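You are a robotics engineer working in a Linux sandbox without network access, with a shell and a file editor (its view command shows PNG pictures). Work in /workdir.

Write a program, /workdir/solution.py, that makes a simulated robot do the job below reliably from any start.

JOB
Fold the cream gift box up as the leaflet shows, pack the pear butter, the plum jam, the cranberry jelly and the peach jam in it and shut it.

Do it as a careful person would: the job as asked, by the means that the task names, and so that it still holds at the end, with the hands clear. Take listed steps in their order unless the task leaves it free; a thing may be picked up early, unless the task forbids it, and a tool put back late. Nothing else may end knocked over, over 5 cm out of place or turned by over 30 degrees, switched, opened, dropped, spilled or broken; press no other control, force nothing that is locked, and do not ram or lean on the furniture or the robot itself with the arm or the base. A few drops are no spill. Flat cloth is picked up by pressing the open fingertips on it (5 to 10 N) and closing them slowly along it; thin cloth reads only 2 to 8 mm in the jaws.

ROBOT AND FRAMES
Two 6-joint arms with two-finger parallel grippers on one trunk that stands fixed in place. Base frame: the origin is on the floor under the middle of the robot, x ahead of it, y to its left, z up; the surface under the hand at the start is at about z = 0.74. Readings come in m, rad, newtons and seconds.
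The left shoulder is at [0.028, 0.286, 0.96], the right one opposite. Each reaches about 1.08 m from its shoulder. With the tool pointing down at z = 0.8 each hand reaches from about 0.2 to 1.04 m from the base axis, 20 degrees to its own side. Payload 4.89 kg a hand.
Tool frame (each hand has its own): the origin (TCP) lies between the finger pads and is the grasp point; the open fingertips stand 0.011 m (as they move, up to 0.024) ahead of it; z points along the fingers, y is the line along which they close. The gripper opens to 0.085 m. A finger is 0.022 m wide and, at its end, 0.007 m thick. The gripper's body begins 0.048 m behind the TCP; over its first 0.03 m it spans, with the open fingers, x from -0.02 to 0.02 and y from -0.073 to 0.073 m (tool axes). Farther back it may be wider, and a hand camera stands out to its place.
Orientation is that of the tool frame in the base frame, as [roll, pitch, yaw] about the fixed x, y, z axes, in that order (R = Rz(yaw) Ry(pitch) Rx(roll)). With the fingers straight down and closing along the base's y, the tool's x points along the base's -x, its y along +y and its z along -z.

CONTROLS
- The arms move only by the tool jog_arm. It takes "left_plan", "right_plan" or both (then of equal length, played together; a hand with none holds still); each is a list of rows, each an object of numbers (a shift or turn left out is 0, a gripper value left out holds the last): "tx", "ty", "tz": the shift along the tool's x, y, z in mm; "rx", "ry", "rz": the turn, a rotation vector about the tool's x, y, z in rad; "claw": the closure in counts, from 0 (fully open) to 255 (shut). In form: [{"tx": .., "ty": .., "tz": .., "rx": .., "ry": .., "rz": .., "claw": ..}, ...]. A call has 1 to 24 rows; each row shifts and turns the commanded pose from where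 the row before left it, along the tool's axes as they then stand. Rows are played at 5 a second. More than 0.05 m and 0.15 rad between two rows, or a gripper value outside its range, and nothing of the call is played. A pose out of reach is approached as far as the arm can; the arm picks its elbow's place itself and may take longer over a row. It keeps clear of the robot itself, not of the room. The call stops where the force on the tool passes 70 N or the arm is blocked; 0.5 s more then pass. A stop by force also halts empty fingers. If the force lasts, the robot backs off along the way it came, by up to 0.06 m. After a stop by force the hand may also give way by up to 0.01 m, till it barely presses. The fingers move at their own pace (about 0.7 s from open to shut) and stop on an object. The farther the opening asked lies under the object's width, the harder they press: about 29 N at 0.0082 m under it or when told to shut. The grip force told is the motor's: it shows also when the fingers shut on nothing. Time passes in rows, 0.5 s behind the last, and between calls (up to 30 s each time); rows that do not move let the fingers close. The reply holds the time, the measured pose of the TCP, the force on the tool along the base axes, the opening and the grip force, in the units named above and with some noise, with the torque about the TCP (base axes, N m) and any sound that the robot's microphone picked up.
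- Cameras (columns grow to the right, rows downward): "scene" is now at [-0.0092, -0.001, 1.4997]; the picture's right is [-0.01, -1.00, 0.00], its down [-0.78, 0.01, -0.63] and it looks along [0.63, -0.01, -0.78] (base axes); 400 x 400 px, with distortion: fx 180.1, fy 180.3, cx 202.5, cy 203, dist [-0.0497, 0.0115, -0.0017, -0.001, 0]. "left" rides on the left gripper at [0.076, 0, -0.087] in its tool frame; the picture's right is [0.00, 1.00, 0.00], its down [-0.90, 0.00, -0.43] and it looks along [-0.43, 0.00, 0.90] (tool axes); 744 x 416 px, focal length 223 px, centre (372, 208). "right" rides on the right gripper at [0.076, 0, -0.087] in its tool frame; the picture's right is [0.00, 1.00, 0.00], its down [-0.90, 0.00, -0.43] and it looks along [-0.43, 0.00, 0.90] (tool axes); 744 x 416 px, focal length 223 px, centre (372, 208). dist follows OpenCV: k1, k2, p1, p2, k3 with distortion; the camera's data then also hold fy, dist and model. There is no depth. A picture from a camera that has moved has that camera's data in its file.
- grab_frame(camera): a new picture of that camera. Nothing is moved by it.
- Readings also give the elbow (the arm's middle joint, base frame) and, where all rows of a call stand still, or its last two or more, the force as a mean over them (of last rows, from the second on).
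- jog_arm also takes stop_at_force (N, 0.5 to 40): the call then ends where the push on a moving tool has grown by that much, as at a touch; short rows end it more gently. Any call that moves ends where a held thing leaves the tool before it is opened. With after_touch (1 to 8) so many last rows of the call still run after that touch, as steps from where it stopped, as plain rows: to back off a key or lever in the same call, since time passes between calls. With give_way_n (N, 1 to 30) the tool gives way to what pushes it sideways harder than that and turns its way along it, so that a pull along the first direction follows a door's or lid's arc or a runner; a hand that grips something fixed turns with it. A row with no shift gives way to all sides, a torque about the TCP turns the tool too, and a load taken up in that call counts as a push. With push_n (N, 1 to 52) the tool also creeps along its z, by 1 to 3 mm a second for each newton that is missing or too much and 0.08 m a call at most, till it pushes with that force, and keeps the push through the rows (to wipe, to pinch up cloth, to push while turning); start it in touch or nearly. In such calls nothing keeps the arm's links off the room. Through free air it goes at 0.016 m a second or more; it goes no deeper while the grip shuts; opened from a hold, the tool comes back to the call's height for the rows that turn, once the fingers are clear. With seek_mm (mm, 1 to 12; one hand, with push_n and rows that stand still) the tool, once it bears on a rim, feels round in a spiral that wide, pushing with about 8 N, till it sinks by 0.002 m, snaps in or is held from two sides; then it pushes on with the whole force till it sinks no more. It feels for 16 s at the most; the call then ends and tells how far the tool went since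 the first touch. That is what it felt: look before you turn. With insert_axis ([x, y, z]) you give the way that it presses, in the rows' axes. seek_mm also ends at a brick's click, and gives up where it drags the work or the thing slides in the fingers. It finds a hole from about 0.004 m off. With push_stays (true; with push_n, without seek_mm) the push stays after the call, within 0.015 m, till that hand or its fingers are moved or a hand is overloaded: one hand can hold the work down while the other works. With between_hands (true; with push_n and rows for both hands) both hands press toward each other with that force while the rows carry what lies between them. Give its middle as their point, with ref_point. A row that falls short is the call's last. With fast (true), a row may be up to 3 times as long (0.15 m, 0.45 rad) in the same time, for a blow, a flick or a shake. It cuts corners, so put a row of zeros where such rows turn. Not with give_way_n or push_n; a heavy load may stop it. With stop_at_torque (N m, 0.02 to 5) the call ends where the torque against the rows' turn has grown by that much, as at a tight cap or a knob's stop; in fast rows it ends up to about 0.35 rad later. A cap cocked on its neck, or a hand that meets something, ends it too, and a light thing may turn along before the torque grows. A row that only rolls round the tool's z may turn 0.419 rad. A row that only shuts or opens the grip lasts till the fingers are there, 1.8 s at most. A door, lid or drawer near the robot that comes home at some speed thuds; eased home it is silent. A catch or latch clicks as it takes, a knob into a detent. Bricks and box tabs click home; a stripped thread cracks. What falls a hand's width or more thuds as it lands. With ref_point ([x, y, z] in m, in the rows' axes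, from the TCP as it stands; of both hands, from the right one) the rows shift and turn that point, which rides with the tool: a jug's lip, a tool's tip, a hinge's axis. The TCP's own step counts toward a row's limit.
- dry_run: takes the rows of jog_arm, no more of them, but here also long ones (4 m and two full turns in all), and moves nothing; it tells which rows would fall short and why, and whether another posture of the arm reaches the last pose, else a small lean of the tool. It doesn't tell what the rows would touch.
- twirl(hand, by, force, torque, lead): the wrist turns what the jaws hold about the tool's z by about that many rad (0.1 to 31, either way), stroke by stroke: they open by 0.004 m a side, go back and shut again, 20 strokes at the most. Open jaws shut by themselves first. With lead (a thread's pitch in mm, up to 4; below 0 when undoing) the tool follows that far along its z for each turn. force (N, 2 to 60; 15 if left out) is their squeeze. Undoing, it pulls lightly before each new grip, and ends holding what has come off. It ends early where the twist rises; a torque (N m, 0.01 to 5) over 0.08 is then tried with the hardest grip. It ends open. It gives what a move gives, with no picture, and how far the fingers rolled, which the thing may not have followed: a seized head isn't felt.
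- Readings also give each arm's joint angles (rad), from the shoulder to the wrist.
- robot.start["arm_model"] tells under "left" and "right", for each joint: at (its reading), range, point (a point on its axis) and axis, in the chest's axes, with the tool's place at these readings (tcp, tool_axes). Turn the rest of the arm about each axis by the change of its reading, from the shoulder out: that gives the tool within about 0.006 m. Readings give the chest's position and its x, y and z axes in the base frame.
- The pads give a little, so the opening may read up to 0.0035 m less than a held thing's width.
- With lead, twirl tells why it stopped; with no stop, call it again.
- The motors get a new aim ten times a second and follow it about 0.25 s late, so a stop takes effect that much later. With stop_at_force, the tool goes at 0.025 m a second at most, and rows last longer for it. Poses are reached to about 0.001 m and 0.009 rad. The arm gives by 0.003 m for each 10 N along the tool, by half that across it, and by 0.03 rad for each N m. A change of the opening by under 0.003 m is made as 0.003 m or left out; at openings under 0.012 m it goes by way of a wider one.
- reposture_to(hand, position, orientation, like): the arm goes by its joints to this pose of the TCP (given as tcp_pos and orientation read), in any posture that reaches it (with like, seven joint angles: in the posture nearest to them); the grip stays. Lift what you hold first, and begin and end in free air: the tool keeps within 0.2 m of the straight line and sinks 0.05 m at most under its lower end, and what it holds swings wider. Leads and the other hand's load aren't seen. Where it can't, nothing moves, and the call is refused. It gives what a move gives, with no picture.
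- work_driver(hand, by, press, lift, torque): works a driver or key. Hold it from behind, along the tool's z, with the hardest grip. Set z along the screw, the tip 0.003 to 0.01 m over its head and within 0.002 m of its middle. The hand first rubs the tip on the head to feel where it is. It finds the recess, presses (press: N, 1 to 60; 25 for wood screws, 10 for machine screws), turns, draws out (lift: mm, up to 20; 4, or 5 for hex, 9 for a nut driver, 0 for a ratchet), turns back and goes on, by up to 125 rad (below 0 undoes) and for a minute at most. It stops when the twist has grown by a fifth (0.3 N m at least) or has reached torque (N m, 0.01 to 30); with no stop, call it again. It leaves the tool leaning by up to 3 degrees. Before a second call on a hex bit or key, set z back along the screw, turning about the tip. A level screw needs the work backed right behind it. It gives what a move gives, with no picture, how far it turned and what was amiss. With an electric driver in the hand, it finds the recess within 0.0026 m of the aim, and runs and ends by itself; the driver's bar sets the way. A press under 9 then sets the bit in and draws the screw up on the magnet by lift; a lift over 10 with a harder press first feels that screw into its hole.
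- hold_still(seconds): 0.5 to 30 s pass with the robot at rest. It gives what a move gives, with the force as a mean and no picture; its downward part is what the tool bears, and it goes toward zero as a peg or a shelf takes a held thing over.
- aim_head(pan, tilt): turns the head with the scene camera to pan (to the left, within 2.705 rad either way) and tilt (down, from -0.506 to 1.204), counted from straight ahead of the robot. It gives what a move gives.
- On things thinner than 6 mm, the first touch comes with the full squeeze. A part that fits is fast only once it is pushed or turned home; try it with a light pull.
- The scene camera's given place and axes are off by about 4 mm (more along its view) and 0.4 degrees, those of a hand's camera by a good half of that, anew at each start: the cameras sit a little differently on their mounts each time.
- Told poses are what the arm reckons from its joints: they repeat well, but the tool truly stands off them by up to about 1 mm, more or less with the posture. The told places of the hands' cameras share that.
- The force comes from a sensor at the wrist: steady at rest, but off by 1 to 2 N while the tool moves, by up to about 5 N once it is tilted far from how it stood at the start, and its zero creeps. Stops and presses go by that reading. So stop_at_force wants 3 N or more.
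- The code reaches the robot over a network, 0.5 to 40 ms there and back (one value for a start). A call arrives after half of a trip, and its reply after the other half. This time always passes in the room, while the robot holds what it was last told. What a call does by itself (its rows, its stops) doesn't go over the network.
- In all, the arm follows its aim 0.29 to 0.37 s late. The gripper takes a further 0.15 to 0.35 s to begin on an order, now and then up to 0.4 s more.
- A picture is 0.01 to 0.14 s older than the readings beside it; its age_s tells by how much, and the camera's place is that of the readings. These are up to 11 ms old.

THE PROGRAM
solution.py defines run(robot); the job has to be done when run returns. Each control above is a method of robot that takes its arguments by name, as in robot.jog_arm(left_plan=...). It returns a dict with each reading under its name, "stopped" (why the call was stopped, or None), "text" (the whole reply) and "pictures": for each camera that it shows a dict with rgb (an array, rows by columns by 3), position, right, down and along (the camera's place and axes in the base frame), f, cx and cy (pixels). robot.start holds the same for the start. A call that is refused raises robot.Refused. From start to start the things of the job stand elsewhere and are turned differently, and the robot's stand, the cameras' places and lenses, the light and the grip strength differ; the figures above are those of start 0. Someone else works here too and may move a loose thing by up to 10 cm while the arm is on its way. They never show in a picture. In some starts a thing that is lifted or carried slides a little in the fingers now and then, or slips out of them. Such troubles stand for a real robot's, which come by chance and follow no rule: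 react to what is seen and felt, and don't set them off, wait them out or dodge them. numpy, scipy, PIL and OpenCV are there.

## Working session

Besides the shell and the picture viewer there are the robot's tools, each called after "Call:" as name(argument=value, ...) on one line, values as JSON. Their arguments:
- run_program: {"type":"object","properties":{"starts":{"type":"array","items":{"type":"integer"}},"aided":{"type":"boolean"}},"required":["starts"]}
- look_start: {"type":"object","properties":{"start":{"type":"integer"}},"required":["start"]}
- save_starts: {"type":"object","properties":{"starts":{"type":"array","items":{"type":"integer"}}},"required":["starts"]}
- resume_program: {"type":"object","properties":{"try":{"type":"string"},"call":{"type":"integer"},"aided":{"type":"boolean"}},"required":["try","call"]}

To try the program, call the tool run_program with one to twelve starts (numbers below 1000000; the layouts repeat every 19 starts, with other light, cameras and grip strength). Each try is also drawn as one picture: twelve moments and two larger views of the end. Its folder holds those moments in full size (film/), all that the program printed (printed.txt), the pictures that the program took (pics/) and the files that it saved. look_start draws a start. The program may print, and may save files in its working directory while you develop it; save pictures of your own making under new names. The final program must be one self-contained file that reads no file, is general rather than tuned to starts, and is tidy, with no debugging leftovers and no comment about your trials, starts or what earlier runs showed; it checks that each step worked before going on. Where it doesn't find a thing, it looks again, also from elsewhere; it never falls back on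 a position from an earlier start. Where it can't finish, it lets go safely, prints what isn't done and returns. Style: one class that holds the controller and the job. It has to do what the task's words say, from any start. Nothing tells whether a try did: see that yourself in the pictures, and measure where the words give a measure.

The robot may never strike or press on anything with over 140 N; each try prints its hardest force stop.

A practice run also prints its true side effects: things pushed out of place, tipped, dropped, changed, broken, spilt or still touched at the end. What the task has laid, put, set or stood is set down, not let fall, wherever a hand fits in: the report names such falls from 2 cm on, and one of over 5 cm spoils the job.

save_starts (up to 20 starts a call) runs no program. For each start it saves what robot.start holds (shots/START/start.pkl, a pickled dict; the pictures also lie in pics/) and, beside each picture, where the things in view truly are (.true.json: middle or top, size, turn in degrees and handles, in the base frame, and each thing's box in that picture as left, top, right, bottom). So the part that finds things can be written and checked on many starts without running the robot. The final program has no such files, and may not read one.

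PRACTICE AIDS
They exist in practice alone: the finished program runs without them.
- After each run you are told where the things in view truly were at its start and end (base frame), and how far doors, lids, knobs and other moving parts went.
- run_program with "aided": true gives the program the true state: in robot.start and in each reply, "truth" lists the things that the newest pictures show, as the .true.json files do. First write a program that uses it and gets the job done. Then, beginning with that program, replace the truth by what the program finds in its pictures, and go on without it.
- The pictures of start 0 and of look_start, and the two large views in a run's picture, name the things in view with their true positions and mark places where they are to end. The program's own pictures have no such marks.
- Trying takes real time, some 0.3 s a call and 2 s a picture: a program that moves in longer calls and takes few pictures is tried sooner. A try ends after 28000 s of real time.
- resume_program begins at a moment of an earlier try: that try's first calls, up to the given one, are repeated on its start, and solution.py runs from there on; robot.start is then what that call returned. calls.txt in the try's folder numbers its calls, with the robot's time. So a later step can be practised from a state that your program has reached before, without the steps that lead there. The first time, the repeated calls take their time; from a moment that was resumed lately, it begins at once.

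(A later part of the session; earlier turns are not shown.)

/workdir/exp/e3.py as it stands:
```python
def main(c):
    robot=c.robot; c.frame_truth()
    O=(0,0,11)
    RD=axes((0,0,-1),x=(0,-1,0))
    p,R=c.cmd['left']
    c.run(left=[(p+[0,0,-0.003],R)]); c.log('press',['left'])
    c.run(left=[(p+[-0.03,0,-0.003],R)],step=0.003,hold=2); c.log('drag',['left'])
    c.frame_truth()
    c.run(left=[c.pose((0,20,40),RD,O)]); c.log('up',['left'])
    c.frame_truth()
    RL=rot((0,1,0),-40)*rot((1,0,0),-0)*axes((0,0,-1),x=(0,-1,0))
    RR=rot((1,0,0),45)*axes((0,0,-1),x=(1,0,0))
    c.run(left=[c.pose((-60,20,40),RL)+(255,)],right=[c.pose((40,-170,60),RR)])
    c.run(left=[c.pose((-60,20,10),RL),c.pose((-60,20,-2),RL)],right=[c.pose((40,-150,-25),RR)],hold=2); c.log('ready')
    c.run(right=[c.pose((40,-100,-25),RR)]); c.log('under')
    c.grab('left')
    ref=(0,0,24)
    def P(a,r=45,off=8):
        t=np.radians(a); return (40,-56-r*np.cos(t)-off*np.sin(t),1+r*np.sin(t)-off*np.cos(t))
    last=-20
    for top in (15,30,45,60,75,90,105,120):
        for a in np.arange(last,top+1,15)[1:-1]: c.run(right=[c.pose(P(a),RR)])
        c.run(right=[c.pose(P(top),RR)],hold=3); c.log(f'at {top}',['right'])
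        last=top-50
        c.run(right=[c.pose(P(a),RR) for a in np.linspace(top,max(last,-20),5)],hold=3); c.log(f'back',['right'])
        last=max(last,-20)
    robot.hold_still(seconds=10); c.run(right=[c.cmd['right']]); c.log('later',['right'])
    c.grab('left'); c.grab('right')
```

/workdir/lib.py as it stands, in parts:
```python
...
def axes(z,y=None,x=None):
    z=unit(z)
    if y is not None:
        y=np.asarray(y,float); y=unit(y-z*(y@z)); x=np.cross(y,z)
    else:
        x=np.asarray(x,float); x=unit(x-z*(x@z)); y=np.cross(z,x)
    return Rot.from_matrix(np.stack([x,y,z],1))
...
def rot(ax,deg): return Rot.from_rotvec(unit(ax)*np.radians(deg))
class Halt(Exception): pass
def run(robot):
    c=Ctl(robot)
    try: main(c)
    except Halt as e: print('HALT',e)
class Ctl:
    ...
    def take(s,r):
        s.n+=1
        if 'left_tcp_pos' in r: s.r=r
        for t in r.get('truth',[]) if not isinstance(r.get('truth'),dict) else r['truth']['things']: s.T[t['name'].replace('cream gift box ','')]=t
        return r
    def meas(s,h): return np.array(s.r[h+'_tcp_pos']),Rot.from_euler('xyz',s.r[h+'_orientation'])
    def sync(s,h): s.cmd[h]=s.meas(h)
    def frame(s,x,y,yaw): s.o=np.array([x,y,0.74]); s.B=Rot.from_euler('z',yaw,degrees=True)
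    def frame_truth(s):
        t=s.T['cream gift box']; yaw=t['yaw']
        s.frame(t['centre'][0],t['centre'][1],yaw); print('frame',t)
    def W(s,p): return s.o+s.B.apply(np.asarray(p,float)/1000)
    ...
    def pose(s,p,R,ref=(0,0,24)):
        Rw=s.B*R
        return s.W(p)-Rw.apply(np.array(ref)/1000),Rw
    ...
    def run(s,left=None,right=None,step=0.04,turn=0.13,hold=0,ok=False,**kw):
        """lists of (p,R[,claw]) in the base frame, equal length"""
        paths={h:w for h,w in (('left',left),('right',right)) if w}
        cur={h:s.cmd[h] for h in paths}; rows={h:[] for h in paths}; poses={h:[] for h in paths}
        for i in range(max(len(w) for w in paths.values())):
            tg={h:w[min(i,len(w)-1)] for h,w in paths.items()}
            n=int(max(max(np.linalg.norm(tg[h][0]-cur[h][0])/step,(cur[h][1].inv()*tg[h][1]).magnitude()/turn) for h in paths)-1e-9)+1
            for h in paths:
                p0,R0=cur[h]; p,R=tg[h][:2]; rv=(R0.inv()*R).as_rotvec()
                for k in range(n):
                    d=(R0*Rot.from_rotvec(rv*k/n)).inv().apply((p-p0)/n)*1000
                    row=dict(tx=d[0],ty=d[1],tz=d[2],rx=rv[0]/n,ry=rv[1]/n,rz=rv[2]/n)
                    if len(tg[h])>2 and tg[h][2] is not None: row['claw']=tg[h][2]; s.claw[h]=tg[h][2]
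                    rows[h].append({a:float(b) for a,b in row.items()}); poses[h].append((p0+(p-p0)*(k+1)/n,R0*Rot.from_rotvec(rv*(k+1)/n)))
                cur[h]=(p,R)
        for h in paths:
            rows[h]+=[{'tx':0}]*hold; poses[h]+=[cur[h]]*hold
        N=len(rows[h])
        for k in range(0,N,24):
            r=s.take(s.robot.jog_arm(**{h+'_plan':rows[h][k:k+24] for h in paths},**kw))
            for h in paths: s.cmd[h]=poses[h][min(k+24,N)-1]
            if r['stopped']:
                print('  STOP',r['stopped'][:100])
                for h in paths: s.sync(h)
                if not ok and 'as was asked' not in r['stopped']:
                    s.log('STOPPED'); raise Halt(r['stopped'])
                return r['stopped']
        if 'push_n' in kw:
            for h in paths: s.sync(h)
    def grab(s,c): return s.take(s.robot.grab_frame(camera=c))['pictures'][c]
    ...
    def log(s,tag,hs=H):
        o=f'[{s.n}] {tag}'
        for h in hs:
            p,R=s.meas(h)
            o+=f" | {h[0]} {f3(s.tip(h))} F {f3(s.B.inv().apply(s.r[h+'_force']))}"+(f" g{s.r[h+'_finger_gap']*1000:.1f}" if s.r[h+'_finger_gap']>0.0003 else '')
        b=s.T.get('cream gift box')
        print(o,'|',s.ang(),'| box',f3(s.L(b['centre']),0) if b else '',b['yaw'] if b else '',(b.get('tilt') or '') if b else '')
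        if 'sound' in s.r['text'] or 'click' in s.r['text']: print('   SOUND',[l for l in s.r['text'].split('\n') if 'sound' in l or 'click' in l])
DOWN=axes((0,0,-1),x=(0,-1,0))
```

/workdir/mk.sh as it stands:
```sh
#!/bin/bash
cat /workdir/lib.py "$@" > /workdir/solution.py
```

```bash
cd /workdir; python3 - <<'EOF'
s=open('lib.py').read()
s=s.replace("""                if not ok and""","""                if 'left the tool' in r['stopped']:
                    import re
                    j=k+int(re.search(r'row (\\d+)',r['stopped']).group(1))-1
                    return s.run(**{h:[q+(rows[h][j+i].get('claw'),) for i,q in enumerate(poses[h][j:])] for h in paths},step=step*1.01,turn=turn*1.01,ok=ok,**kw)
                if not ok and""")
open('lib.py','w').write(s)
s=open('exp/e3.py').read()
a=s.index("    p,R=c.cmd['left']"); b=s.index("    c.run(left=[c.pose((0,20,40)")
s=s[:a]+s[b:]
open('exp/e3.py','w').write(s)
EOF
./mk.sh exp/e3.py; cat runs/009_start9/calls.txt
```

```text
1 2.5 s jog_arm
2 2.5 s grab_frame
3 3.6 s jog_arm
4 4.8 s jog_arm
5 7.3 s jog_arm
6 10.7 s jog_arm
7 11.6 s jog_arm
8 14.6 s jog_arm
9 15.6 s jog_arm
```

Call:
resume_program(try="runs/009_start9", call=9, aided=true)

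```text
start 9: the program ran to its end; ended at 82 s after 46 calls; force stops 0; side effects: none; picture: runs/010_start9/film.png
truly, at the start (base frame, m): cream gift box middle [0.714, -0.012, 0.741], turned -94.0 degrees; pear butter middle [0.808, 0.287, 0.758], turned -96.0 degrees; cream gift box inside top [0.718, -0.013, 0.742], turned -94.0 degrees; plum jam middle [0.698, 0.325, 0.758], turned 41.0 degrees; cranberry jelly middle [0.938, -0.223, 0.758], turned 78.0 degrees; peach jam middle [0.758, -0.276, 0.758], turned 95.0 degrees; cream gift box left front ear middle [0.636, 0.111, 0.741], turned to -0.0 degrees (shut 90.0, open 0.0); cream gift box left inner wall middle [0.726, 0.18, 0.741], turned to 0.0 degrees (shut 90.0, open 0.0); cream gift box right inner wall middle [0.702, -0.205, 0.741], turned to 0.0 degrees (shut 90.0, open 0.0); cream gift box left wall top middle [0.724, 0.148, 0.741], turned to 0.0 degrees (shut 90.0, open 0.0); cream gift box right wall top middle [0.704, -0.172, 0.741], turned to 0.0 degrees (shut 90.0, open 0.0); cream gift box left outer wall middle [0.722, 0.114, 0.741], turned to -0.0 degrees (shut 90.0, open 0.0); cream gift box right front ear middle [0.621, -0.125, 0.741], turned to -0.0 degrees (shut 90.0, open 0.0); cream gift box right outer wall middle [0.706, -0.139, 0.741], turned to -0.0 degrees (shut 90.0, open 0.0); cream gift box front wall middle [0.627, -0.007, 0.741], turned to 0.0 degrees (shut 90.0, open 0.0); cream gift box right back ear middle [0.792, -0.136, 0.741], turned to 0.0 degrees (shut 90.0, open 0.0)
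truly, at the end (base frame, m): cream gift box middle [0.606, -0.005, 0.741], turned -91.0 degrees; cream gift box inside top [0.61, -0.005, 0.742], turned -91.0 degrees; cranberry jelly middle [0.938, -0.223, 0.758], turned 78.0 degrees; peach jam middle [0.758, -0.276, 0.758], turned 95.0 degrees; cream gift box left outer wall middle [0.608, 0.122, 0.741], turned to -0.1 degrees (shut 90.0, open 0.0); cream gift box front wall middle [0.52, -0.004, 0.741], turned to -0.7 degrees (shut 90.0, open 0.0); cream gift box left wall top middle [0.608, 0.156, 0.741], turned to 0.0 degrees (shut 90.0, open 0.0); cream gift box left front ear middle [0.522, 0.114, 0.741], turned to 0.3 degrees (shut 90.0, open 0.0); cream gift box left back ear middle [0.693, 0.113, 0.741], turned to 0.0 degrees (shut 90.0, open 0.0); cream gift box right front ear middle [0.52, -0.122, 0.741], turned to 0.4 degrees (shut 90.0, open 0.0); cream gift box back wall middle [0.694, -0.005, 0.741], turned to -0.0 degrees (shut 90.0, open 0.0); cream gift box left inner wall middle [0.608, 0.189, 0.741], turned to 0.0 degrees (shut 90.0, open 0.0); cream gift box right outer wall middle [0.605, -0.132, 0.741], turned to -0.1 degrees (shut 90.0, open 0.0); cream gift box left lid wing middle [0.782, 0.104, 0.741], turned to 0.3 degrees (shut 90.0, open 0.0); cream gift box right wall top middle [0.605, -0.165, 0.741], turned to 0.0 degrees (shut 90.0, open 0.0); cream gift box lid middle [0.779, -0.006, 0.741], turned to 0.2 degrees (shut 90.0, open 0.0)
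truly, parts that move: cream gift box left front ear turns from 90 (shut) to 0 (open) degrees: -0 at the start, -0 to 0.3 on the way, 0.3 at the end; cream gift box left inner wall turns from 90 (shut) to 0 (open) degrees: 0 at the start, 0 to 0 on the way, 0 at the end; cream gift box right inner wall turns from 90 (shut) to 0 (open) degrees: 0 at the start, 0 to 0 on the way, 0 at the end; cream gift box left wall top turns from 90 (shut) to 0 (open) degrees: 0 at the start, 0 to 0 on the way, 0 at the end; cream gift box right wall top turns from 90 (shut) to 0 (open) degrees: 0 at the start, 0 to 0 on the way, 0 at the end; cream gift box left outer wall turns from 90 (shut) to 0 (open) degrees: -0 at the start, -0.2 to 0.2 on the way, -0.1 at the end; cream gift box right front ear turns from 90 (shut) to 0 (open) degrees: -0 at the start, -0 to 0.4 on the way, 0.4 at the end; cream gift box right outer wall turns from 90 (shut) to 0 (open) degrees: -0 at the start, -0.1 to -0 on the way, -0.1 at the end
frame {'name': 'cream gift box', 'centre': [0.584, -0.006, 0.741], 'size': [0.191, 0.112, 0.002], 'yaw': -91.0, 'tilt': 0, 'foot_top_z': [0.74, 0.742]}
[1] up | l -0.6,19.8,27.3 F -0.4,-0.0,-0.3 g85.1 |  | box 0,0,1 -91.0 
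frame {'name': 'cream gift box', 'centre': [0.584, -0.006, 0.741], 'size': [0.191, 0.112, 0.002], 'yaw': -91.0, 'tilt': 0, 'foot_top_z': [0.74, 0.742]}
[3] ready | l -60.3,20.2,10.0 F -1.1,-0.3,-0.2 | r 40.0,-152.7,-14.7 F 0.2,-2.4,0.3 |  | box 0,0,1 -91.0 
[4] under | l -60.2,20.1,10.1 F -0.8,-0.6,-0.1 | r 39.8,-102.4,-14.8 F 0.2,-3.0,0.1 |  | box -1,17,1 -91.0 
[7] at 15 | r 39.8,-103.5,14.7 F 0.2,-2.7,-0.7 |  | box -1,19,1 -91.0 
[8] back | r 39.6,-98.1,-11.4 F 0.1,-3.9,1.7 | bw=-1 fw=-4 | box -1,21,4 -91.0 1
[11] at 30 | r 40.1,-101.2,26.7 F -0.2,-2.8,-0.8 | fw=-1 | box -1,21,1 -91.0 
[12] back | r 39.9,-97.6,-11.6 F 0.2,-3.9,1.7 | fw=-4 | box -1,22,3 -91.0 
[16] at 45 | r 40.5,-95.7,37.3 F -0.1,-2.7,-0.7 | fw=-1 | box -1,22,1 -91.0 
[17] back | r 40.5,-102.7,-1.1 F 0.0,-2.7,0.2 | fw=-1 | box -1,22,1 -91.0 
[21] at 60 | r 40.1,-87.5,46.0 F 0.3,-2.8,-0.3 | fw=-1 | box -1,22,1 -91.0 
[22] back | r 40.4,-104.0,11.0 F 0.2,-2.7,-0.1 | fw=-1 | box -1,22,1 -91.0 
[26] at 75 | r 39.8,-77.6,52.3 F 0.3,-2.8,-0.6 | fw=-1 | box -1,22,1 -91.0 
[27] back | r 40.4,-102.8,23.0 F 0.3,-2.6,0.1 | fw=-1 | box -1,22,1 -91.0 
[31] at 90 | r 40.3,-66.9,55.8 F 0.2,-3.2,-0.3 | fw=-1 | box -1,22,1 -91.0 
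[32] back | r 40.2,-97.6,34.2 F 0.4,-2.5,0.2 | fw=-1 | box -1,22,1 -91.0 
[36] at 105 | r 40.0,-54.4,56.9 F 0.3,-3.1,-0.8 | fw=-1 | box -1,22,1 -91.0 
[37] back | r 39.7,-91.0,43.9 F 0.4,-2.3,0.0 | fw=-1 | box -1,22,1 -91.0 
[41] at 120 | r 39.9,-42.8,54.0 F 0.1,-3.1,-0.2 | fw=-1 | box -1,22,1 -91.0 
[42] back | r 39.9,-81.5,50.5 F 0.2,-2.3,-0.2 | fw=-1 | box -1,22,1 -91.0 
[43] later | r 39.9,-81.5,50.5 F 0.2,-2.2,-0.1 | fw=-1 | box -1,22,1 -91.0
```

```bash
cd /workdir; python3 - <<'EOF'
s=open('lib.py').read()
s=s.replace("""        if 'left_tcp_pos' in r: s.r=r
""","""        if 'left_tcp_pos' in r: s.r=r
        for l in r.get('text','').split('\\n'):
            if not l.startswith(('t:','left_','right_','chest','head','left joints','right joints','stopped')) and l.strip(): print('   NOTE',s.n,l[:300])
""")
s=s.replace("""        if 'sound' in s.r['text'] or 'click' in s.r['text']: print('   SOUND',[l for l in s.r['text'].split('\\n') if 'sound' in l or 'click' in l])\n""","")
open('lib.py','w').write(s)
s=open('exp/e3.py').read()
s=s.replace("c.log('ready')","c.log('ready'); print(c.r['text']); c.grab('scene'); return")
open('exp/e3b.py','w').write(s)
EOF
./mk.sh exp/e3b.py
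```

```text
(no output)
```

Call:
resume_program(try="runs/009_start9", call=9, aided=true)

```text
start 9: the program ran to its end; ended at 21 s after 4 calls; force stops 0; side effects: none; picture: runs/011_start9/film.png
truly, at the start (base frame, m): cream gift box middle [0.714, -0.012, 0.741], turned -94.0 degrees; pear butter middle [0.808, 0.287, 0.758], turned -96.0 degrees; cream gift box inside top [0.718, -0.013, 0.742], turned -94.0 degrees; plum jam middle [0.698, 0.325, 0.758], turned 41.0 degrees; cranberry jelly middle [0.938, -0.223, 0.758], turned 78.0 degrees; peach jam middle [0.758, -0.276, 0.758], turned 95.0 degrees; cream gift box left front ear middle [0.636, 0.111, 0.741], turned to -0.0 degrees (shut 90.0, open 0.0); cream gift box left inner wall middle [0.726, 0.18, 0.741], turned to 0.0 degrees (shut 90.0, open 0.0); cream gift box right inner wall middle [0.702, -0.205, 0.741], turned to 0.0 degrees (shut 90.0, open 0.0); cream gift box left wall top middle [0.724, 0.148, 0.741], turned to 0.0 degrees (shut 90.0, open 0.0); cream gift box right wall top middle [0.704, -0.172, 0.741], turned to 0.0 degrees (shut 90.0, open 0.0); cream gift box left outer wall middle [0.722, 0.114, 0.741], turned to -0.0 degrees (shut 90.0, open 0.0); cream gift box right front ear middle [0.621, -0.125, 0.741], turned to -0.0 degrees (shut 90.0, open 0.0); cream gift box right outer wall middle [0.706, -0.139, 0.741], turned to -0.0 degrees (shut 90.0, open 0.0); cream gift box front wall middle [0.627, -0.007, 0.741], turned to 0.0 degrees (shut 90.0, open 0.0); cream gift box right back ear middle [0.792, -0.136, 0.741], turned to 0.0 degrees (shut 90.0, open 0.0)
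truly, at the end (base frame, m): cream gift box middle [0.584, -0.006, 0.741], turned -91.0 degrees; pear butter middle [0.808, 0.287, 0.758], turned -96.0 degrees; cream gift box inside top [0.588, -0.006, 0.742], turned -91.0 degrees; cranberry jelly middle [0.938, -0.223, 0.758], turned 78.0 degrees; peach jam middle [0.758, -0.276, 0.758], turned 95.0 degrees; cream gift box left outer wall middle [0.587, 0.121, 0.741], turned to 0.2 degrees (shut 90.0, open 0.0); cream gift box left back ear middle [0.673, 0.11, 0.741], turned to 0.0 degrees (shut 90.0, open 0.0); cream gift box left wall top middle [0.588, 0.154, 0.741], turned to 0.0 degrees (shut 90.0, open 0.0); cream gift box front wall middle [0.498, -0.004, 0.741], turned to 0.6 degrees (shut 90.0, open 0.0); cream gift box back wall middle [0.671, -0.008, 0.741], turned to 0.0 degrees (shut 90.0, open 0.0); cream gift box right front ear middle [0.496, -0.122, 0.741], turned to 0.4 degrees (shut 90.0, open 0.0); cream gift box left front ear middle [0.502, 0.114, 0.741], turned to 0.3 degrees (shut 90.0, open 0.0); cream gift box left inner wall middle [0.589, 0.187, 0.741], turned to 0.0 degrees (shut 90.0, open 0.0); cream gift box left lid wing middle [0.761, 0.1, 0.741], turned to 0.4 degrees (shut 90.0, open 0.0); cream gift box lid middle [0.757, -0.01, 0.741], turned to -0.1 degrees (shut 90.0, open 0.0); cream gift box right outer wall middle [0.581, -0.133, 0.741], turned to 0.0 degrees (shut 90.0, open 0.0)
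truly, parts that move: cream gift box left front ear turns from 90 (shut) to 0 (open) degrees: -0 at the start, -0 to 0.3 on the way, 0.3 at the end; cream gift box left inner wall turns from 90 (shut) to 0 (open) degrees: 0 at the start, 0 to 0 on the way, 0 at the end; cream gift box right inner wall turns from 90 (shut) to 0 (open) degrees: 0 at the start, 0 to 0 on the way, 0 at the end; cream gift box left wall top turns from 90 (shut) to 0 (open) degrees: 0 at the start, 0 to 0 on the way, 0 at the end; cream gift box right wall top turns from 90 (shut) to 0 (open) degrees: 0 at the start, 0 to 0 on the way, 0 at the end; cream gift box left outer wall turns from 90 (shut) to 0 (open) degrees: -0 at the start, -0 to 0.2 on the way, 0.2 at the end; cream gift box right front ear turns from 90 (shut) to 0 (open) degrees: -0 at the start, -0 to 0.4 on the way, 0.4 at the end; cream gift box right outer wall turns from 90 (shut) to 0 (open) degrees: -0 at the start, -0 to -0 on the way, 0 at the end
frame {'name': 'cream gift box', 'centre': [0.584, -0.006, 0.741], 'size': [0.191, 0.112, 0.002], 'yaw': -91.0, 'tilt': 0, 'foot_top_z': [0.74, 0.742]}
[1] up | l -0.6,19.8,27.3 F -0.4,-0.0,-0.3 g85.1 |  | box 0,0,1 -91.0 
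frame {'name': 'cream gift box', 'centre': [0.584, -0.006, 0.741], 'size': [0.191, 0.112, 0.002], 'yaw': -91.0, 'tilt': 0, 'foot_top_z': [0.74, 0.742]}
   NOTE 3 right hand out of reach, approached as far as the arm can: row 3 (row 3: the arm would meet the robot's body; short by 0.01 m and 0.0 rad)
[3] ready | l -60.3,20.1,10.3 F -1.3,-0.4,-0.3 | r 39.7,-151.9,-15.2 F 0.3,-2.7,0.2 |  | box 0,0,1 -91.0 
t: 21.2
left_tcp_pos: [0.6053, 0.0694, 0.7687]
left_orientation: [-2.444, 0.004, 3.127]
left_force: [-0.4, 1.3, -0.3]
left_moment: [-0.13, -0.06, 0.08]
left_finger_gap: 0.0
left_grip_force: 21.4
left_joint angles: [0.11, 0.693, 0.0, 1.932, 2.71, 0.878, 0.126]
left_elbow: [0.3291, 0.383, 1.287]
right_tcp_pos: [0.4144, -0.0427, 0.7418]
right_orientation: [-2.355, 0.0, -1.589]
right_force: [-2.7, -0.3, 0.2]
right_moment: [-0.03, -0.26, 0.06]
right_finger_gap: 0.0
right_grip_force: 24.5
right_joint angles: [0.799, 0.826, 0.0, 2.302, 3.728, 2.114, -0.927]
right_elbow: [0.2729, -0.191, 1.2481]
right hand out of reach, approached as far as the arm can: row 3 (row 3: the arm would meet the robot's body; short by 0.01 m and 0.0 rad)
left joints allow a turn about the tool's z of: [3.142, -2.793]
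right joints allow a turn about the tool's z of: [3.84, -2.094]
chest position: [0.0, -0.0001, 0.96]
chest axes: [[1.0, 0.0, -0.0001], [0.0, 1.0, 0.0], [0.0001, 0.0, 1.0]]
head pan, tilt: [0.002, 0.771]
   NOTE 4 taken
```

```bash
cd /workdir; python3 - <<'EOF'
s=open('lib.py').read()
s=s.replace("""            if r['stopped']:
""","""            if 'out of reach' in r['text'] and not ok:
                s.log('SHORT'); raise Halt('short')
            if r['stopped']:
""")
s=s.replace("'right joints','stopped'","'right joints','stopped','taken'")
open('lib.py','w').write(s)
s=open('exp/e3.py').read()
s=s.replace("RR=rot((1,0,0),45)*axes((0,0,-1),x=(1,0,0))","RR=rot((1,0,0),30)*axes((0,0,-1),x=(1,0,0))")
s=s.replace("(40,-150,-25)","(40,-150,-22)").replace("(40,-100,-25)","(40,-115,-22)")
a=s.index("    def P(a"); b=s.index("    robot.hold_still")
s=s[:a]+"""    def P(a):
        t=np.radians(a); r=np.interp(a,[-20,0,30,60,120],[62,60,55,48,48]); off=np.interp(a,[-20,0,60,120],[3,15,8,8])
        return (40,-56-r*np.cos(t)-off*np.sin(t),1+r*np.sin(t)-off*np.cos(t))
    last=-10
    for top in (15,30,45,60,75,90,105,120):
        c.run(right=[c.pose(P(a),RR) for a in np.arange(last,top+1,5)[1:]],hold=3); c.log(f'at {top}',['right'])
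        last=max(top-55,-10)
        c.run(right=[c.pose(P(a),RR) for a in np.linspace(top,last,5)],hold=3); c.log(f'back',['right'])
"""+s[b:]
open('exp/e3.py','w').write(s)
EOF
./mk.sh exp/e3.py
```

```text
(no output)
```

Call:
resume_program(try="runs/009_start9", call=9, aided=true)

```text
start 9: the program ran to its end; ended at 81 s after 25 calls; force stops 0; side effects: gift mailer is still touched; gift mailer front is still touched; picture: runs/012_start9/film.png
truly, at the start (base frame, m): cream gift box middle [0.714, -0.012, 0.741], turned -94.0 degrees; pear butter middle [0.808, 0.287, 0.758], turned -96.0 degrees; cream gift box inside top [0.718, -0.013, 0.742], turned -94.0 degrees; plum jam middle [0.698, 0.325, 0.758], turned 41.0 degrees; cranberry jelly middle [0.938, -0.223, 0.758], turned 78.0 degrees; peach jam middle [0.758, -0.276, 0.758], turned 95.0 degrees; cream gift box left front ear middle [0.636, 0.111, 0.741], turned to -0.0 degrees (shut 90.0, open 0.0); cream gift box left inner wall middle [0.726, 0.18, 0.741], turned to 0.0 degrees (shut 90.0, open 0.0); cream gift box right inner wall middle [0.702, -0.205, 0.741], turned to 0.0 degrees (shut 90.0, open 0.0); cream gift box left wall top middle [0.724, 0.148, 0.741], turned to 0.0 degrees (shut 90.0, open 0.0); cream gift box right wall top middle [0.704, -0.172, 0.741], turned to 0.0 degrees (shut 90.0, open 0.0); cream gift box left outer wall middle [0.722, 0.114, 0.741], turned to -0.0 degrees (shut 90.0, open 0.0); cream gift box right front ear middle [0.621, -0.125, 0.741], turned to -0.0 degrees (shut 90.0, open 0.0); cream gift box right outer wall middle [0.706, -0.139, 0.741], turned to -0.0 degrees (shut 90.0, open 0.0); cream gift box front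 wall middle [0.627, -0.007, 0.741], turned to 0.0 degrees (shut 90.0, open 0.0); cream gift box right back ear middle [0.792, -0.136, 0.741], turned to 0.0 degrees (shut 90.0, open 0.0)
truly, at the end (base frame, m): cream gift box middle [0.589, -0.007, 0.741], turned -89.0 degrees; cream gift box inside top [0.593, -0.007, 0.742], turned -89.0 degrees; cranberry jelly middle [0.938, -0.223, 0.758], turned 78.0 degrees; peach jam middle [0.758, -0.276, 0.758], turned 95.0 degrees; cream gift box left outer wall middle [0.587, 0.12, 0.741], turned to 0.0 degrees (shut 90.0, open 0.0); cream gift box front wall middle [0.519, -0.008, 0.768], turned to 63.4 degrees (shut 90.0, open 0.0); cream gift box left back ear middle [0.673, 0.112, 0.741], turned to 0.0 degrees (shut 90.0, open 0.0); cream gift box left wall top middle [0.587, 0.153, 0.741], turned to -0.0 degrees (shut 90.0, open 0.0); cream gift box right front ear middle [0.522, -0.126, 0.767], turned to 0.4 degrees (shut 90.0, open 0.0); cream gift box left front ear middle [0.518, 0.11, 0.767], turned to 0.3 degrees (shut 90.0, open 0.0); cream gift box back wall middle [0.676, -0.006, 0.741], turned to 0.0 degrees (shut 90.0, open 0.0); cream gift box left inner wall middle [0.586, 0.186, 0.741], turned to 0.0 degrees (shut 90.0, open 0.0); cream gift box right outer wall middle [0.591, -0.134, 0.741], turned to -0.0 degrees (shut 90.0, open 0.0); cream gift box left lid wing middle [0.762, 0.106, 0.741], turned to 0.3 degrees (shut 90.0, open 0.0); cream gift box right wall top middle [0.591, -0.167, 0.741], turned to 0.0 degrees (shut 90.0, open 0.0); cream gift box lid middle [0.762, -0.004, 0.741], turned to -0.0 degrees (shut 90.0, open 0.0)
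truly, parts that move: cream gift box left front ear turns from 90 (shut) to 0 (open) degrees: -0 at the start, -0 to 0.3 on the way, 0.3 at the end; cream gift box left inner wall turns from 90 (shut) to 0 (open) degrees: 0 at the start, 0 to 0 on the way, 0 at the end; cream gift box right inner wall turns from 90 (shut) to 0 (open) degrees: 0 at the start, 0 to 0 on the way, 0 at the end; cream gift box left wall top turns from 90 (shut) to 0 (open) degrees: 0 at the start, 0 to 0 on the way, -0 at the end; cream gift box right wall top turns from 90 (shut) to 0 (open) degrees: 0 at the start, 0 to 0 on the way, 0 at the end; cream gift box left outer wall turns from 90 (shut) to 0 (open) degrees: -0 at the start, -0 to 0.2 on the way, 0 at the end; cream gift box right front ear turns from 90 (shut) to 0 (open) degrees: -0 at the start, -0 to 0.4 on the way, 0.4 at the end; cream gift box right outer wall turns from 90 (shut) to 0 (open) degrees: -0 at the start, -0 to 0.1 on the way, -0 at the end
frame {'name': 'cream gift box', 'centre': [0.584, -0.006, 0.741], 'size': [0.191, 0.112, 0.002], 'yaw': -91.0, 'tilt': 0, 'foot_top_z': [0.74, 0.742]}
[1] up | l -0.6,19.8,27.3 F -0.4,-0.0,-0.3 g85.1 |  | box 0,0,1 -91.0 
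frame {'name': 'cream gift box', 'centre': [0.584, -0.006, 0.741], 'size': [0.191, 0.112, 0.002], 'yaw': -91.0, 'tilt': 0, 'foot_top_z': [0.74, 0.742]}
[3] ready | l -59.7,20.4,3.7 F -1.4,-4.0,13.1 | r 40.2,-150.7,-21.3 F 0.0,-1.5,0.4 |  | box 0,0,1 -91.0 
[4] under | l -59.7,21.2,3.6 F -1.7,-1.3,12.8 | r 40.5,-115.8,-22.0 F 1.5,-5.9,0.0 | fw=2 | box -0,3,1 -91.0 
[6] at 15 | r 40.3,-115.0,3.3 F 0.4,-2.4,-1.8 | fw=20 | box -0,3,1 -90.0 
[7] back | r 40.1,-114.6,-17.9 F -0.1,-2.0,0.6 | fw=7 | box 1,3,1 -90.0 
[8] at 30 | r 40.4,-109.4,18.6 F 0.3,-3.6,-1.6 | fw=33 | box 1,4,1 -90.0 
[9] back | r 39.7,-114.4,-17.9 F 0.2,-1.8,0.4 | fw=14 | box 1,4,1 -90.0 
[10] at 45 | r 39.7,-99.6,31.5 F 0.5,-4.2,-0.5 | fw=47 | box 1,4,1 -90.0 
[11] back | r 40.1,-114.2,-17.5 F 0.0,-1.2,0.4 | fw=17 | box 1,5,1 -90.0 
[12] at 60 | r 40.3,-87.7,40.0 F -0.6,-4.0,0.3 | fw=60 | box 1,5,1 -89.0 
[13] back | r 40.2,-115.8,-7.0 F 0.1,-1.6,0.6 | fw=29 | box 1,5,1 -89.0 
[14] at 75 | r 40.4,-76.6,45.7 F -0.0,-3.4,-0.7 | fw=71 | box 1,5,1 -89.0 
[15] back | r 40.4,-113.7,9.5 F -0.1,-1.5,0.2 | fw=35 | box 1,5,1 -89.0 
[16] at 90 | r 40.3,-64.4,50.0 F -0.2,-3.4,-1.1 | fw=83 | box 1,5,1 -89.0 
[17] back | r 40.2,-106.4,24.0 F 0.0,-1.4,0.5 | fw=41 | box 1,5,1 -89.0 
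[18] at 105 | r 39.9,-52.2,50.2 F 0.4,-3.7,-0.7 | fw=95 | box 1,5,1 -89.0 
[19] back | r 40.3,-95.8,34.8 F 0.3,-1.7,0.0 | fw=50 | box 1,5,1 -89.0 
[20] at 120 | r 39.8,-39.9,47.8 F 0.1,-2.9,2.0 | fw=107 | box 1,5,1 -89.0 
[21] back | r 39.9,-84.2,41.7 F 0.0,-1.5,0.2 | fw=63 | box 1,5,1 -89.0 
[22] later | r 39.9,-84.2,41.7 F 0.0,-1.6,0.4 | fw=63 | box 1,5,1 -89.0
```

```bash
cd /workdir; cat > exp/e4.py <<'EOF'
def main(c):
    robot=c.robot; c.frame_truth()
    RL=rot((0,1,0),-40)*axes((0,0,-1),x=(0,-1,0))
    RR=rot((1,0,0),30)*axes((0,0,-1),x=(1,0,0))
    c.run(right=[c.pose((40,-130,42),RR)],hold=3); c.log('free',['right'])
    c.run(left=[c.pose((-60,15,15),RL),c.pose((-60,40,15),RL),c.pose((-60,40,-4),RL)],hold=2); c.log('hold')
    def P(a):
        t=np.radians(a); r=48; off=4
        return (40,-56-r*np.cos(t)-off*np.sin(t),1+r*np.sin(t)-off*np.cos(t))
    for top in (110,125,140,155,170):
        c.run(right=[c.pose(P(a),RR) for a in np.arange(50,top+1,5)],hold=3); c.log(f'at {top}',['right'])
        c.run(right=[c.pose(P(a),RR) for a in np.linspace(top,60,8)]+[c.pose((40,-130,42),RR)],hold=3); c.log(f'back',['right'])
    robot.hold_still(seconds=20); c.run(right=[c.cmd['right']]); c.log('later',['right'])
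    c.grab('left'); c.grab('right')
EOF
./mk.sh exp/e4.py; tail -4 runs/012_start9/calls.txt
```

```text
31 80.0 s hold_still
32 80.9 s jog_arm
33 80.9 s grab_frame
34 80.9 s grab_frame
```

Call:
resume_program(try="runs/012_start9", call=34, aided=true)

```text
start 9: the program ran to its end; ended at 150 s after 18 calls; force stops 0; side effects: gift mailer is still touched; picture: runs/013_start9/film.png
truly, at the start (base frame, m): cream gift box middle [0.714, -0.012, 0.741], turned -94.0 degrees; pear butter middle [0.808, 0.287, 0.758], turned -96.0 degrees; cream gift box inside top [0.718, -0.013, 0.742], turned -94.0 degrees; plum jam middle [0.698, 0.325, 0.758], turned 41.0 degrees; cranberry jelly middle [0.938, -0.223, 0.758], turned 78.0 degrees; peach jam middle [0.758, -0.276, 0.758], turned 95.0 degrees; cream gift box left front ear middle [0.636, 0.111, 0.741], turned to -0.0 degrees (shut 90.0, open 0.0); cream gift box left inner wall middle [0.726, 0.18, 0.741], turned to 0.0 degrees (shut 90.0, open 0.0); cream gift box right inner wall middle [0.702, -0.205, 0.741], turned to 0.0 degrees (shut 90.0, open 0.0); cream gift box left wall top middle [0.724, 0.148, 0.741], turned to 0.0 degrees (shut 90.0, open 0.0); cream gift box right wall top middle [0.704, -0.172, 0.741], turned to 0.0 degrees (shut 90.0, open 0.0); cream gift box left outer wall middle [0.722, 0.114, 0.741], turned to -0.0 degrees (shut 90.0, open 0.0); cream gift box right front ear middle [0.621, -0.125, 0.741], turned to -0.0 degrees (shut 90.0, open 0.0); cream gift box right outer wall middle [0.706, -0.139, 0.741], turned to -0.0 degrees (shut 90.0, open 0.0); cream gift box front wall middle [0.627, -0.007, 0.741], turned to 0.0 degrees (shut 90.0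, open 0.0); cream gift box right back ear middle [0.792, -0.136, 0.741], turned to 0.0 degrees (shut 90.0, open 0.0)
truly, at the end (base frame, m): cream gift box middle [0.592, -0.007, 0.741], turned -89.0 degrees; cream gift box inside top [0.596, -0.007, 0.742], turned -89.0 degrees; cranberry jelly middle [0.938, -0.223, 0.758], turned 78.0 degrees; peach jam middle [0.758, -0.276, 0.758], turned 95.0 degrees; cream gift box left outer wall middle [0.589, 0.12, 0.741], turned to 0.1 degrees (shut 90.0, open 0.0); cream gift box left back ear middle [0.675, 0.113, 0.741], turned to 0.1 degrees (shut 90.0, open 0.0); cream gift box back wall middle [0.679, -0.005, 0.741], turned to 0.1 degrees (shut 90.0, open 0.0); cream gift box left wall top middle [0.588, 0.153, 0.741], turned to -0.0 degrees (shut 90.0, open 0.0); cream gift box front wall middle [0.536, -0.008, 0.772], turned to 90.2 degrees (shut 90.0, open 0.0); cream gift box right front ear middle [0.524, -0.123, 0.77], turned to -34.4 degrees (shut 90.0, open 0.0); cream gift box left front ear middle [0.52, 0.105, 0.77], turned to -34.4 degrees (shut 90.0, open 0.0); cream gift box left inner wall middle [0.588, 0.186, 0.741], turned to -0.0 degrees (shut 90.0, open 0.0); cream gift box left lid wing middle [0.763, 0.107, 0.741], turned to 0.3 degrees (shut 90.0, open 0.0); cream gift box lid middle [0.765, -0.004, 0.741], turned to -0.0 degrees (shut 90.0, open 0.0); cream gift box right outer wall middle [0.595, -0.134, 0.741], turned to -0.0 degrees (shut 90.0, open 0.0); cream gift box right wall top middle [0.595, -0.168, 0.741], turned to 0.0 degrees (shut 90.0, open 0.0)
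truly, parts that move: cream gift box left front ear turns from 90 (shut) to 0 (open) degrees: -0 at the start, -71.9 to 0.3 on the way, -34.4 at the end; cream gift box left inner wall turns from 90 (shut) to 0 (open) degrees: 0 at the start, 0 to 0 on the way, -0 at the end; cream gift box right inner wall turns from 90 (shut) to 0 (open) degrees: 0 at the start, 0 to 0 on the way, 0 at the end; cream gift box left wall top turns from 90 (shut) to 0 (open) degrees: 0 at the start, 0 to 0 on the way, -0 at the end; cream gift box right wall top turns from 90 (shut) to 0 (open) degrees: 0 at the start, 0 to 0 on the way, 0 at the end; cream gift box left outer wall turns from 90 (shut) to 0 (open) degrees: -0 at the start, -0 to 0.2 on the way, 0.1 at the end; cream gift box right front ear turns from 90 (shut) to 0 (open) degrees: -0 at the start, -71.9 to 0.4 on the way, -34.4 at the end; cream gift box right outer wall turns from 90 (shut) to 0 (open) degrees: -0 at the start, -0 to 0.2 on the way, -0 at the end
frame {'name': 'cream gift box', 'centre': [0.589, -0.007, 0.741], 'size': [0.191, 0.112, 0.002], 'yaw': -89.0, 'tilt': 0, 'foot_top_z': [0.74, 0.742]}
[1] free | r 40.1,-130.0,41.9 F 0.1,-1.2,0.0 | fw=55 | box 0,0,1 -89.0 
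[2] hold | l -59.2,37.2,3.4 F -2.6,-11.8,32.9 | r 40.3,-130.2,42.2 F 0.1,-1.5,-0.2 | fw=55 | box 0,0,1 -89.0 
[3] at 110 | r 39.8,-43.4,47.8 F -0.6,-2.9,1.9 | fw=108 | box 0,1,1 -89.0 
[4] back | r 40.8,-130.3,42.4 F 0.2,-1.1,0.0 | fw=59 | box 0,1,1 -89.0 
[5] at 125 | r 40.2,-31.9,43.0 F 0.2,-2.9,1.1 | fw=121 | box 0,1,1 -89.0 
[6] back | r 40.4,-128.9,41.8 F -0.0,-1.1,-0.2 | fw=67 | box 0,2,1 -89.0 
[7] at 140 | r 40.1,-21.5,34.8 F -0.2,-2.9,1.2 | fw=136 | box 0,2,1 -89.0 
[8] back | r 40.5,-129.4,41.8 F -0.2,-1.2,-0.2 | fw=74 | box 0,2,1 -89.0 
[10] at 155 | r 40.2,-14.6,26.2 F 0.7,-6.6,3.9 | fw=148 lfe=-23 rfe=-23 | box 0,2,1 -89.0 
[11] back | r 40.2,-129.4,41.1 F 0.2,-1.2,-0.1 | fw=82 lfe=-7 rfe=-7 | box 0,2,1 -89.0 
[13] at 170 | r 40.4,-9.7,16.2 F 1.2,-5.2,8.3 | fw=162 lfe=-72 rfe=-72 | box 0,3,1 -89.0 
[14] back | r 40.5,-129.9,41.2 F 0.5,-1.5,-0.1 | fw=90 lfe=-34 rfe=-34 | box 0,3,1 -89.0 
[15] later | r 40.4,-129.9,41.2 F 0.3,-1.7,-0.3 | fw=90 lfe=-34 rfe=-34 | box 0,3,1 -89.0
```

```bash
cd /workdir
cat > exp/e4.py <<'EOF'
def main(c):
    robot=c.robot; c.frame_truth()
    RL=rot((0,1,0),-40)*DOWN
    RR=rot((1,0,0),30)*axes((0,0,-1),x=(1,0,0))
    c.run(right=[c.pose((40,-130,42),RR)],hold=3)
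    c.run(left=[c.pose((-60,15,15),RL),c.pose((-60,35,15),RL),c.pose((-60,35,-1),RL)],hold=2); c.log('hold')
    def P(a,r=48,off=4):
        t=np.radians(a)
        return (40,-56-r*np.cos(t)-off*np.sin(t),1+r*np.sin(t)-off*np.cos(t))
    for top,wait in ((142,0),(142,0),(142,20)):
        c.run(right=[c.pose(P(a),RR) for a in np.linspace(50,top,12)],hold=1)
        if wait: c.take(robot.hold_still(seconds=wait))
        c.log(f'at {top}',['right'])
        c.run(right=[c.pose(P(a),RR) for a in np.linspace(top,60,8)]+[c.pose((40,-130,42),RR)],hold=3); c.log(f'back',['right'])
    R=rot((0,1,0),15)*DOWN
    c.run(right=[c.pose((140,-120,90),R),c.pose((140,-85,25),R)]); c.grab('left')
    def E(a,r=40,off=9):
        t=np.radians(a)
        return (94+r*np.cos(t)+off*np.sin(t),-56-6+r*np.sin(t)-off*np.cos(t),22)
    for top in (90,120,150,175):
        c.run(right=[c.pose(E(a),R) for a in np.linspace(0,top,12)],hold=1); c.log(f'ear {top}',['right'])
        c.run(right=[c.pose(E(a),R) for a in np.linspace(top,0,8)],hold=2); c.log(f'back',['right'])
    c.run(right=[c.pose((150,-85,110),R)],left=[c.pose((-60,35,120),RL)])
    RS=axes((1,0,-0.15),x=(0,0,1))
    c.run(right=[c.pose((100,60,120),DOWN)],left=[c.pose((-90,30,190),RS)]); c.grab('left')
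    c.run(right=[c.pose((100,60,120),rot((0,0,1),-90)*DOWN)]); c.grab('left')
    c.run(right=[c.pose((100,60,120),rot((0,0,1),-90)*DOWN)+(0,)],hold=5); c.grab('left')
EOF
./mk.sh exp/e4.py
```

```text
(no output)
```

Call:
resume_program(try="runs/012_start9", call=34, aided=true)

```text
start 9: the program ran to its end; ended at 164 s after 26 calls; force stops 0; side effects: none; picture: runs/014_start9/film.png
truly, at the start (base frame, m): cream gift box middle [0.714, -0.012, 0.741], turned -94.0 degrees; pear butter middle [0.808, 0.287, 0.758], turned -96.0 degrees; cream gift box inside top [0.718, -0.013, 0.742], turned -94.0 degrees; plum jam middle [0.698, 0.325, 0.758], turned 41.0 degrees; cranberry jelly middle [0.938, -0.223, 0.758], turned 78.0 degrees; peach jam middle [0.758, -0.276, 0.758], turned 95.0 degrees; cream gift box left front ear middle [0.636, 0.111, 0.741], turned to -0.0 degrees (shut 90.0, open 0.0); cream gift box left inner wall middle [0.726, 0.18, 0.741], turned to 0.0 degrees (shut 90.0, open 0.0); cream gift box right inner wall middle [0.702, -0.205, 0.741], turned to 0.0 degrees (shut 90.0, open 0.0); cream gift box left wall top middle [0.724, 0.148, 0.741], turned to 0.0 degrees (shut 90.0, open 0.0); cream gift box right wall top middle [0.704, -0.172, 0.741], turned to 0.0 degrees (shut 90.0, open 0.0); cream gift box left outer wall middle [0.722, 0.114, 0.741], turned to -0.0 degrees (shut 90.0, open 0.0); cream gift box right front ear middle [0.621, -0.125, 0.741], turned to -0.0 degrees (shut 90.0, open 0.0); cream gift box right outer wall middle [0.706, -0.139, 0.741], turned to -0.0 degrees (shut 90.0, open 0.0); cream gift box front wall middle [0.627, -0.007, 0.741], turned to 0.0 degrees (shut 90.0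, open 0.0); cream gift box right back ear middle [0.792, -0.136, 0.741], turned to 0.0 degrees (shut 90.0, open 0.0)
truly, at the end (base frame, m): cream gift box middle [0.59, -0.007, 0.741], turned -89.0 degrees; cream gift box inside top [0.594, -0.007, 0.742], turned -89.0 degrees; plum jam middle [0.698, 0.325, 0.758], turned 41.0 degrees; cranberry jelly middle [0.938, -0.223, 0.758], turned 78.0 degrees; peach jam middle [0.758, -0.276, 0.758], turned 95.0 degrees; cream gift box right back ear middle [0.678, -0.124, 0.741], turned to 0.4 degrees (shut 90.0, open 0.0); cream gift box right front ear middle [0.546, -0.101, 0.778], turned to 90.5 degrees (shut 90.0, open 0.0); cream gift box right outer wall middle [0.592, -0.134, 0.741], turned to 0.0 degrees (shut 90.0, open 0.0); cream gift box right wall top middle [0.593, -0.167, 0.741], turned to 0.0 degrees (shut 90.0, open 0.0); cream gift box back wall middle [0.677, -0.005, 0.741], turned to 0.0 degrees (shut 90.0, open 0.0); cream gift box right inner wall middle [0.594, -0.2, 0.741], turned to -0.0 degrees (shut 90.0, open 0.0); cream gift box right lid wing middle [0.766, -0.114, 0.741], turned to 0.3 degrees (shut 90.0, open 0.0); cream gift box left front ear middle [0.519, 0.11, 0.768], turned to -0.9 degrees (shut 90.0, open 0.0); cream gift box left outer wall middle [0.587, 0.12, 0.741], turned to 0.0 degrees (shut 90.0, open 0.0); cream gift box left back ear middle [0.673, 0.113, 0.741], turned to 0.1 degrees (shut 90.0, open 0.0); cream gift box front wall middle [0.521, -0.008, 0.769], turned to 65.1 degrees (shut 90.0, open 0.0)
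truly, parts that move: cream gift box left front ear turns from 90 (shut) to 0 (open) degrees: -0 at the start, -0.9 to 0.3 on the way, -0.9 at the end; cream gift box left inner wall turns from 90 (shut) to 0 (open) degrees: 0 at the start, 0 to 0 on the way, -0 at the end; cream gift box right inner wall turns from 90 (shut) to 0 (open) degrees: 0 at the start, 0 to 0 on the way, -0 at the end; cream gift box left wall top turns from 90 (shut) to 0 (open) degrees: 0 at the start, 0 to 0 on the way, -0 at the end; cream gift box right wall top turns from 90 (shut) to 0 (open) degrees: 0 at the start, 0 to 0 on the way, 0 at the end; cream gift box left outer wall turns from 90 (shut) to 0 (open) degrees: -0 at the start, -0 to -0 on the way, 0 at the end; cream gift box right front ear turns from 90 (shut) to 0 (open) degrees: -0 at the start, -0.9 to 172 on the way, 90.5 at the end; cream gift box right outer wall turns from 90 (shut) to 0 (open) degrees: -0 at the start, -0 to 0.2 on the way, 0 at the end
frame {'name': 'cream gift box', 'centre': [0.589, -0.007, 0.741], 'size': [0.191, 0.112, 0.002], 'yaw': -89.0, 'tilt': 0, 'foot_top_z': [0.74, 0.742]}
[2] hold | l -59.3,32.7,3.5 F -1.4,-8.6,25.4 | r 40.1,-130.1,42.5 F -0.1,-1.2,-0.3 | fw=55 | box 0,0,1 -89.0 
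[3] at 142 | r 40.6,-21.5,34.1 F 0.2,-3.7,1.2 | fw=138 lfe=-1 rfe=-1 | box 0,0,1 -89.0 
[4] back | r 40.4,-130.3,42.0 F -0.0,-1.0,0.0 | fw=70 lfe=-1 rfe=-1 | box 0,0,1 -89.0 
[5] at 142 | r 40.6,-21.6,34.2 F -0.0,-2.0,1.9 | fw=137 lfe=-1 rfe=-1 | box 0,0,1 -89.0 
[6] back | r 40.2,-130.4,42.2 F 0.5,-1.1,0.1 | fw=74 lfe=-1 rfe=-1 | box 0,1,1 -89.0 
[8] at 142 | r 40.5,-21.3,34.6 F -0.0,-2.3,1.1 | fw=137 lfe=-1 rfe=-1 | box 0,1,1 -89.0 
[9] back | r 40.3,-129.9,42.4 F 0.2,-0.9,0.0 | fw=81 lfe=-1 rfe=-1 | box 0,1,1 -89.0 
[12] ear 90 | r 103.4,-22.0,22.9 F 0.8,-0.9,-0.8 | fw=91 lfe=-1 rfe=91 | box 0,1,1 -89.0 
[13] back | r 134.7,-71.5,22.5 F 0.1,-0.1,-0.7 | fw=81 lfe=-1 rfe=45 | box 0,1,1 -89.0 
[14] ear 120 | r 82.2,-23.6,22.6 F 1.2,-0.3,-0.7 | fw=80 lfe=-1 rfe=127 | box 0,1,1 -89.0 
[15] back | r 134.4,-71.3,22.7 F 0.5,0.2,-1.2 | fw=77 lfe=-1 rfe=65 | box 0,1,1 -89.0 
[16] ear 150 | r 64.3,-35.0,22.6 F 0.6,-0.1,-0.7 | fw=73 lfe=-1 rfe=158 | box 0,1,1 -89.0 
[17] back | r 134.4,-71.4,22.9 F -0.0,-0.1,-0.8 | fw=72 lfe=-1 rfe=81 | box 0,1,1 -89.0 
[18] ear 175 | r 55.4,-49.3,23.1 F 0.3,0.7,0.2 | fw=59 lfe=-1 rfe=172 | box 0,1,1 -89.0 
[19] back | r 134.0,-71.4,22.7 F 0.2,-0.1,-0.7 | fw=65 lfe=-1 rfe=90 | box 0,1,1 -89.0
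```

```bash
cd /workdir; cat > sheet.py <<'EOF'
import sys,glob
from PIL import Image, ImageDraw
d=sorted(glob.glob('/workdir/runs/'+sys.argv[1]+'*'))[-1]
fs=sorted(f for f in glob.glob(d+'/pics/*.png') if not f.split('/')[-1].startswith('000'))
if len(sys.argv)>2: fs=eval('fs['+sys.argv[2]+']') if ':' in sys.argv[2] else [fs[int(i)] for i in sys.argv[2].split(',')]
n=len(fs); W=Image.new('RGB',(1488 if n>1 else 744,416*((n+1)//2)))
for i,f in enumerate(fs):
    a=Image.open(f); a=a if 'scene' in f else a.rotate(180)
    ImageDraw.Draw(a).text((5,400 if a.size[1]>400 else 385),f.split('/')[-1],fill=(0,255,0)); W.paste(a,(i%2*744,i//2*416))
W.save('/workdir/view/a.png'); print(d,[f.split('/')[-1] for f in fs])
EOF
python3 sheet.py 014 -4:
```

```text
/workdir/runs/014_start9 ['066_left.png', '080_left.png', '082_left.png', '084_left.png']
```

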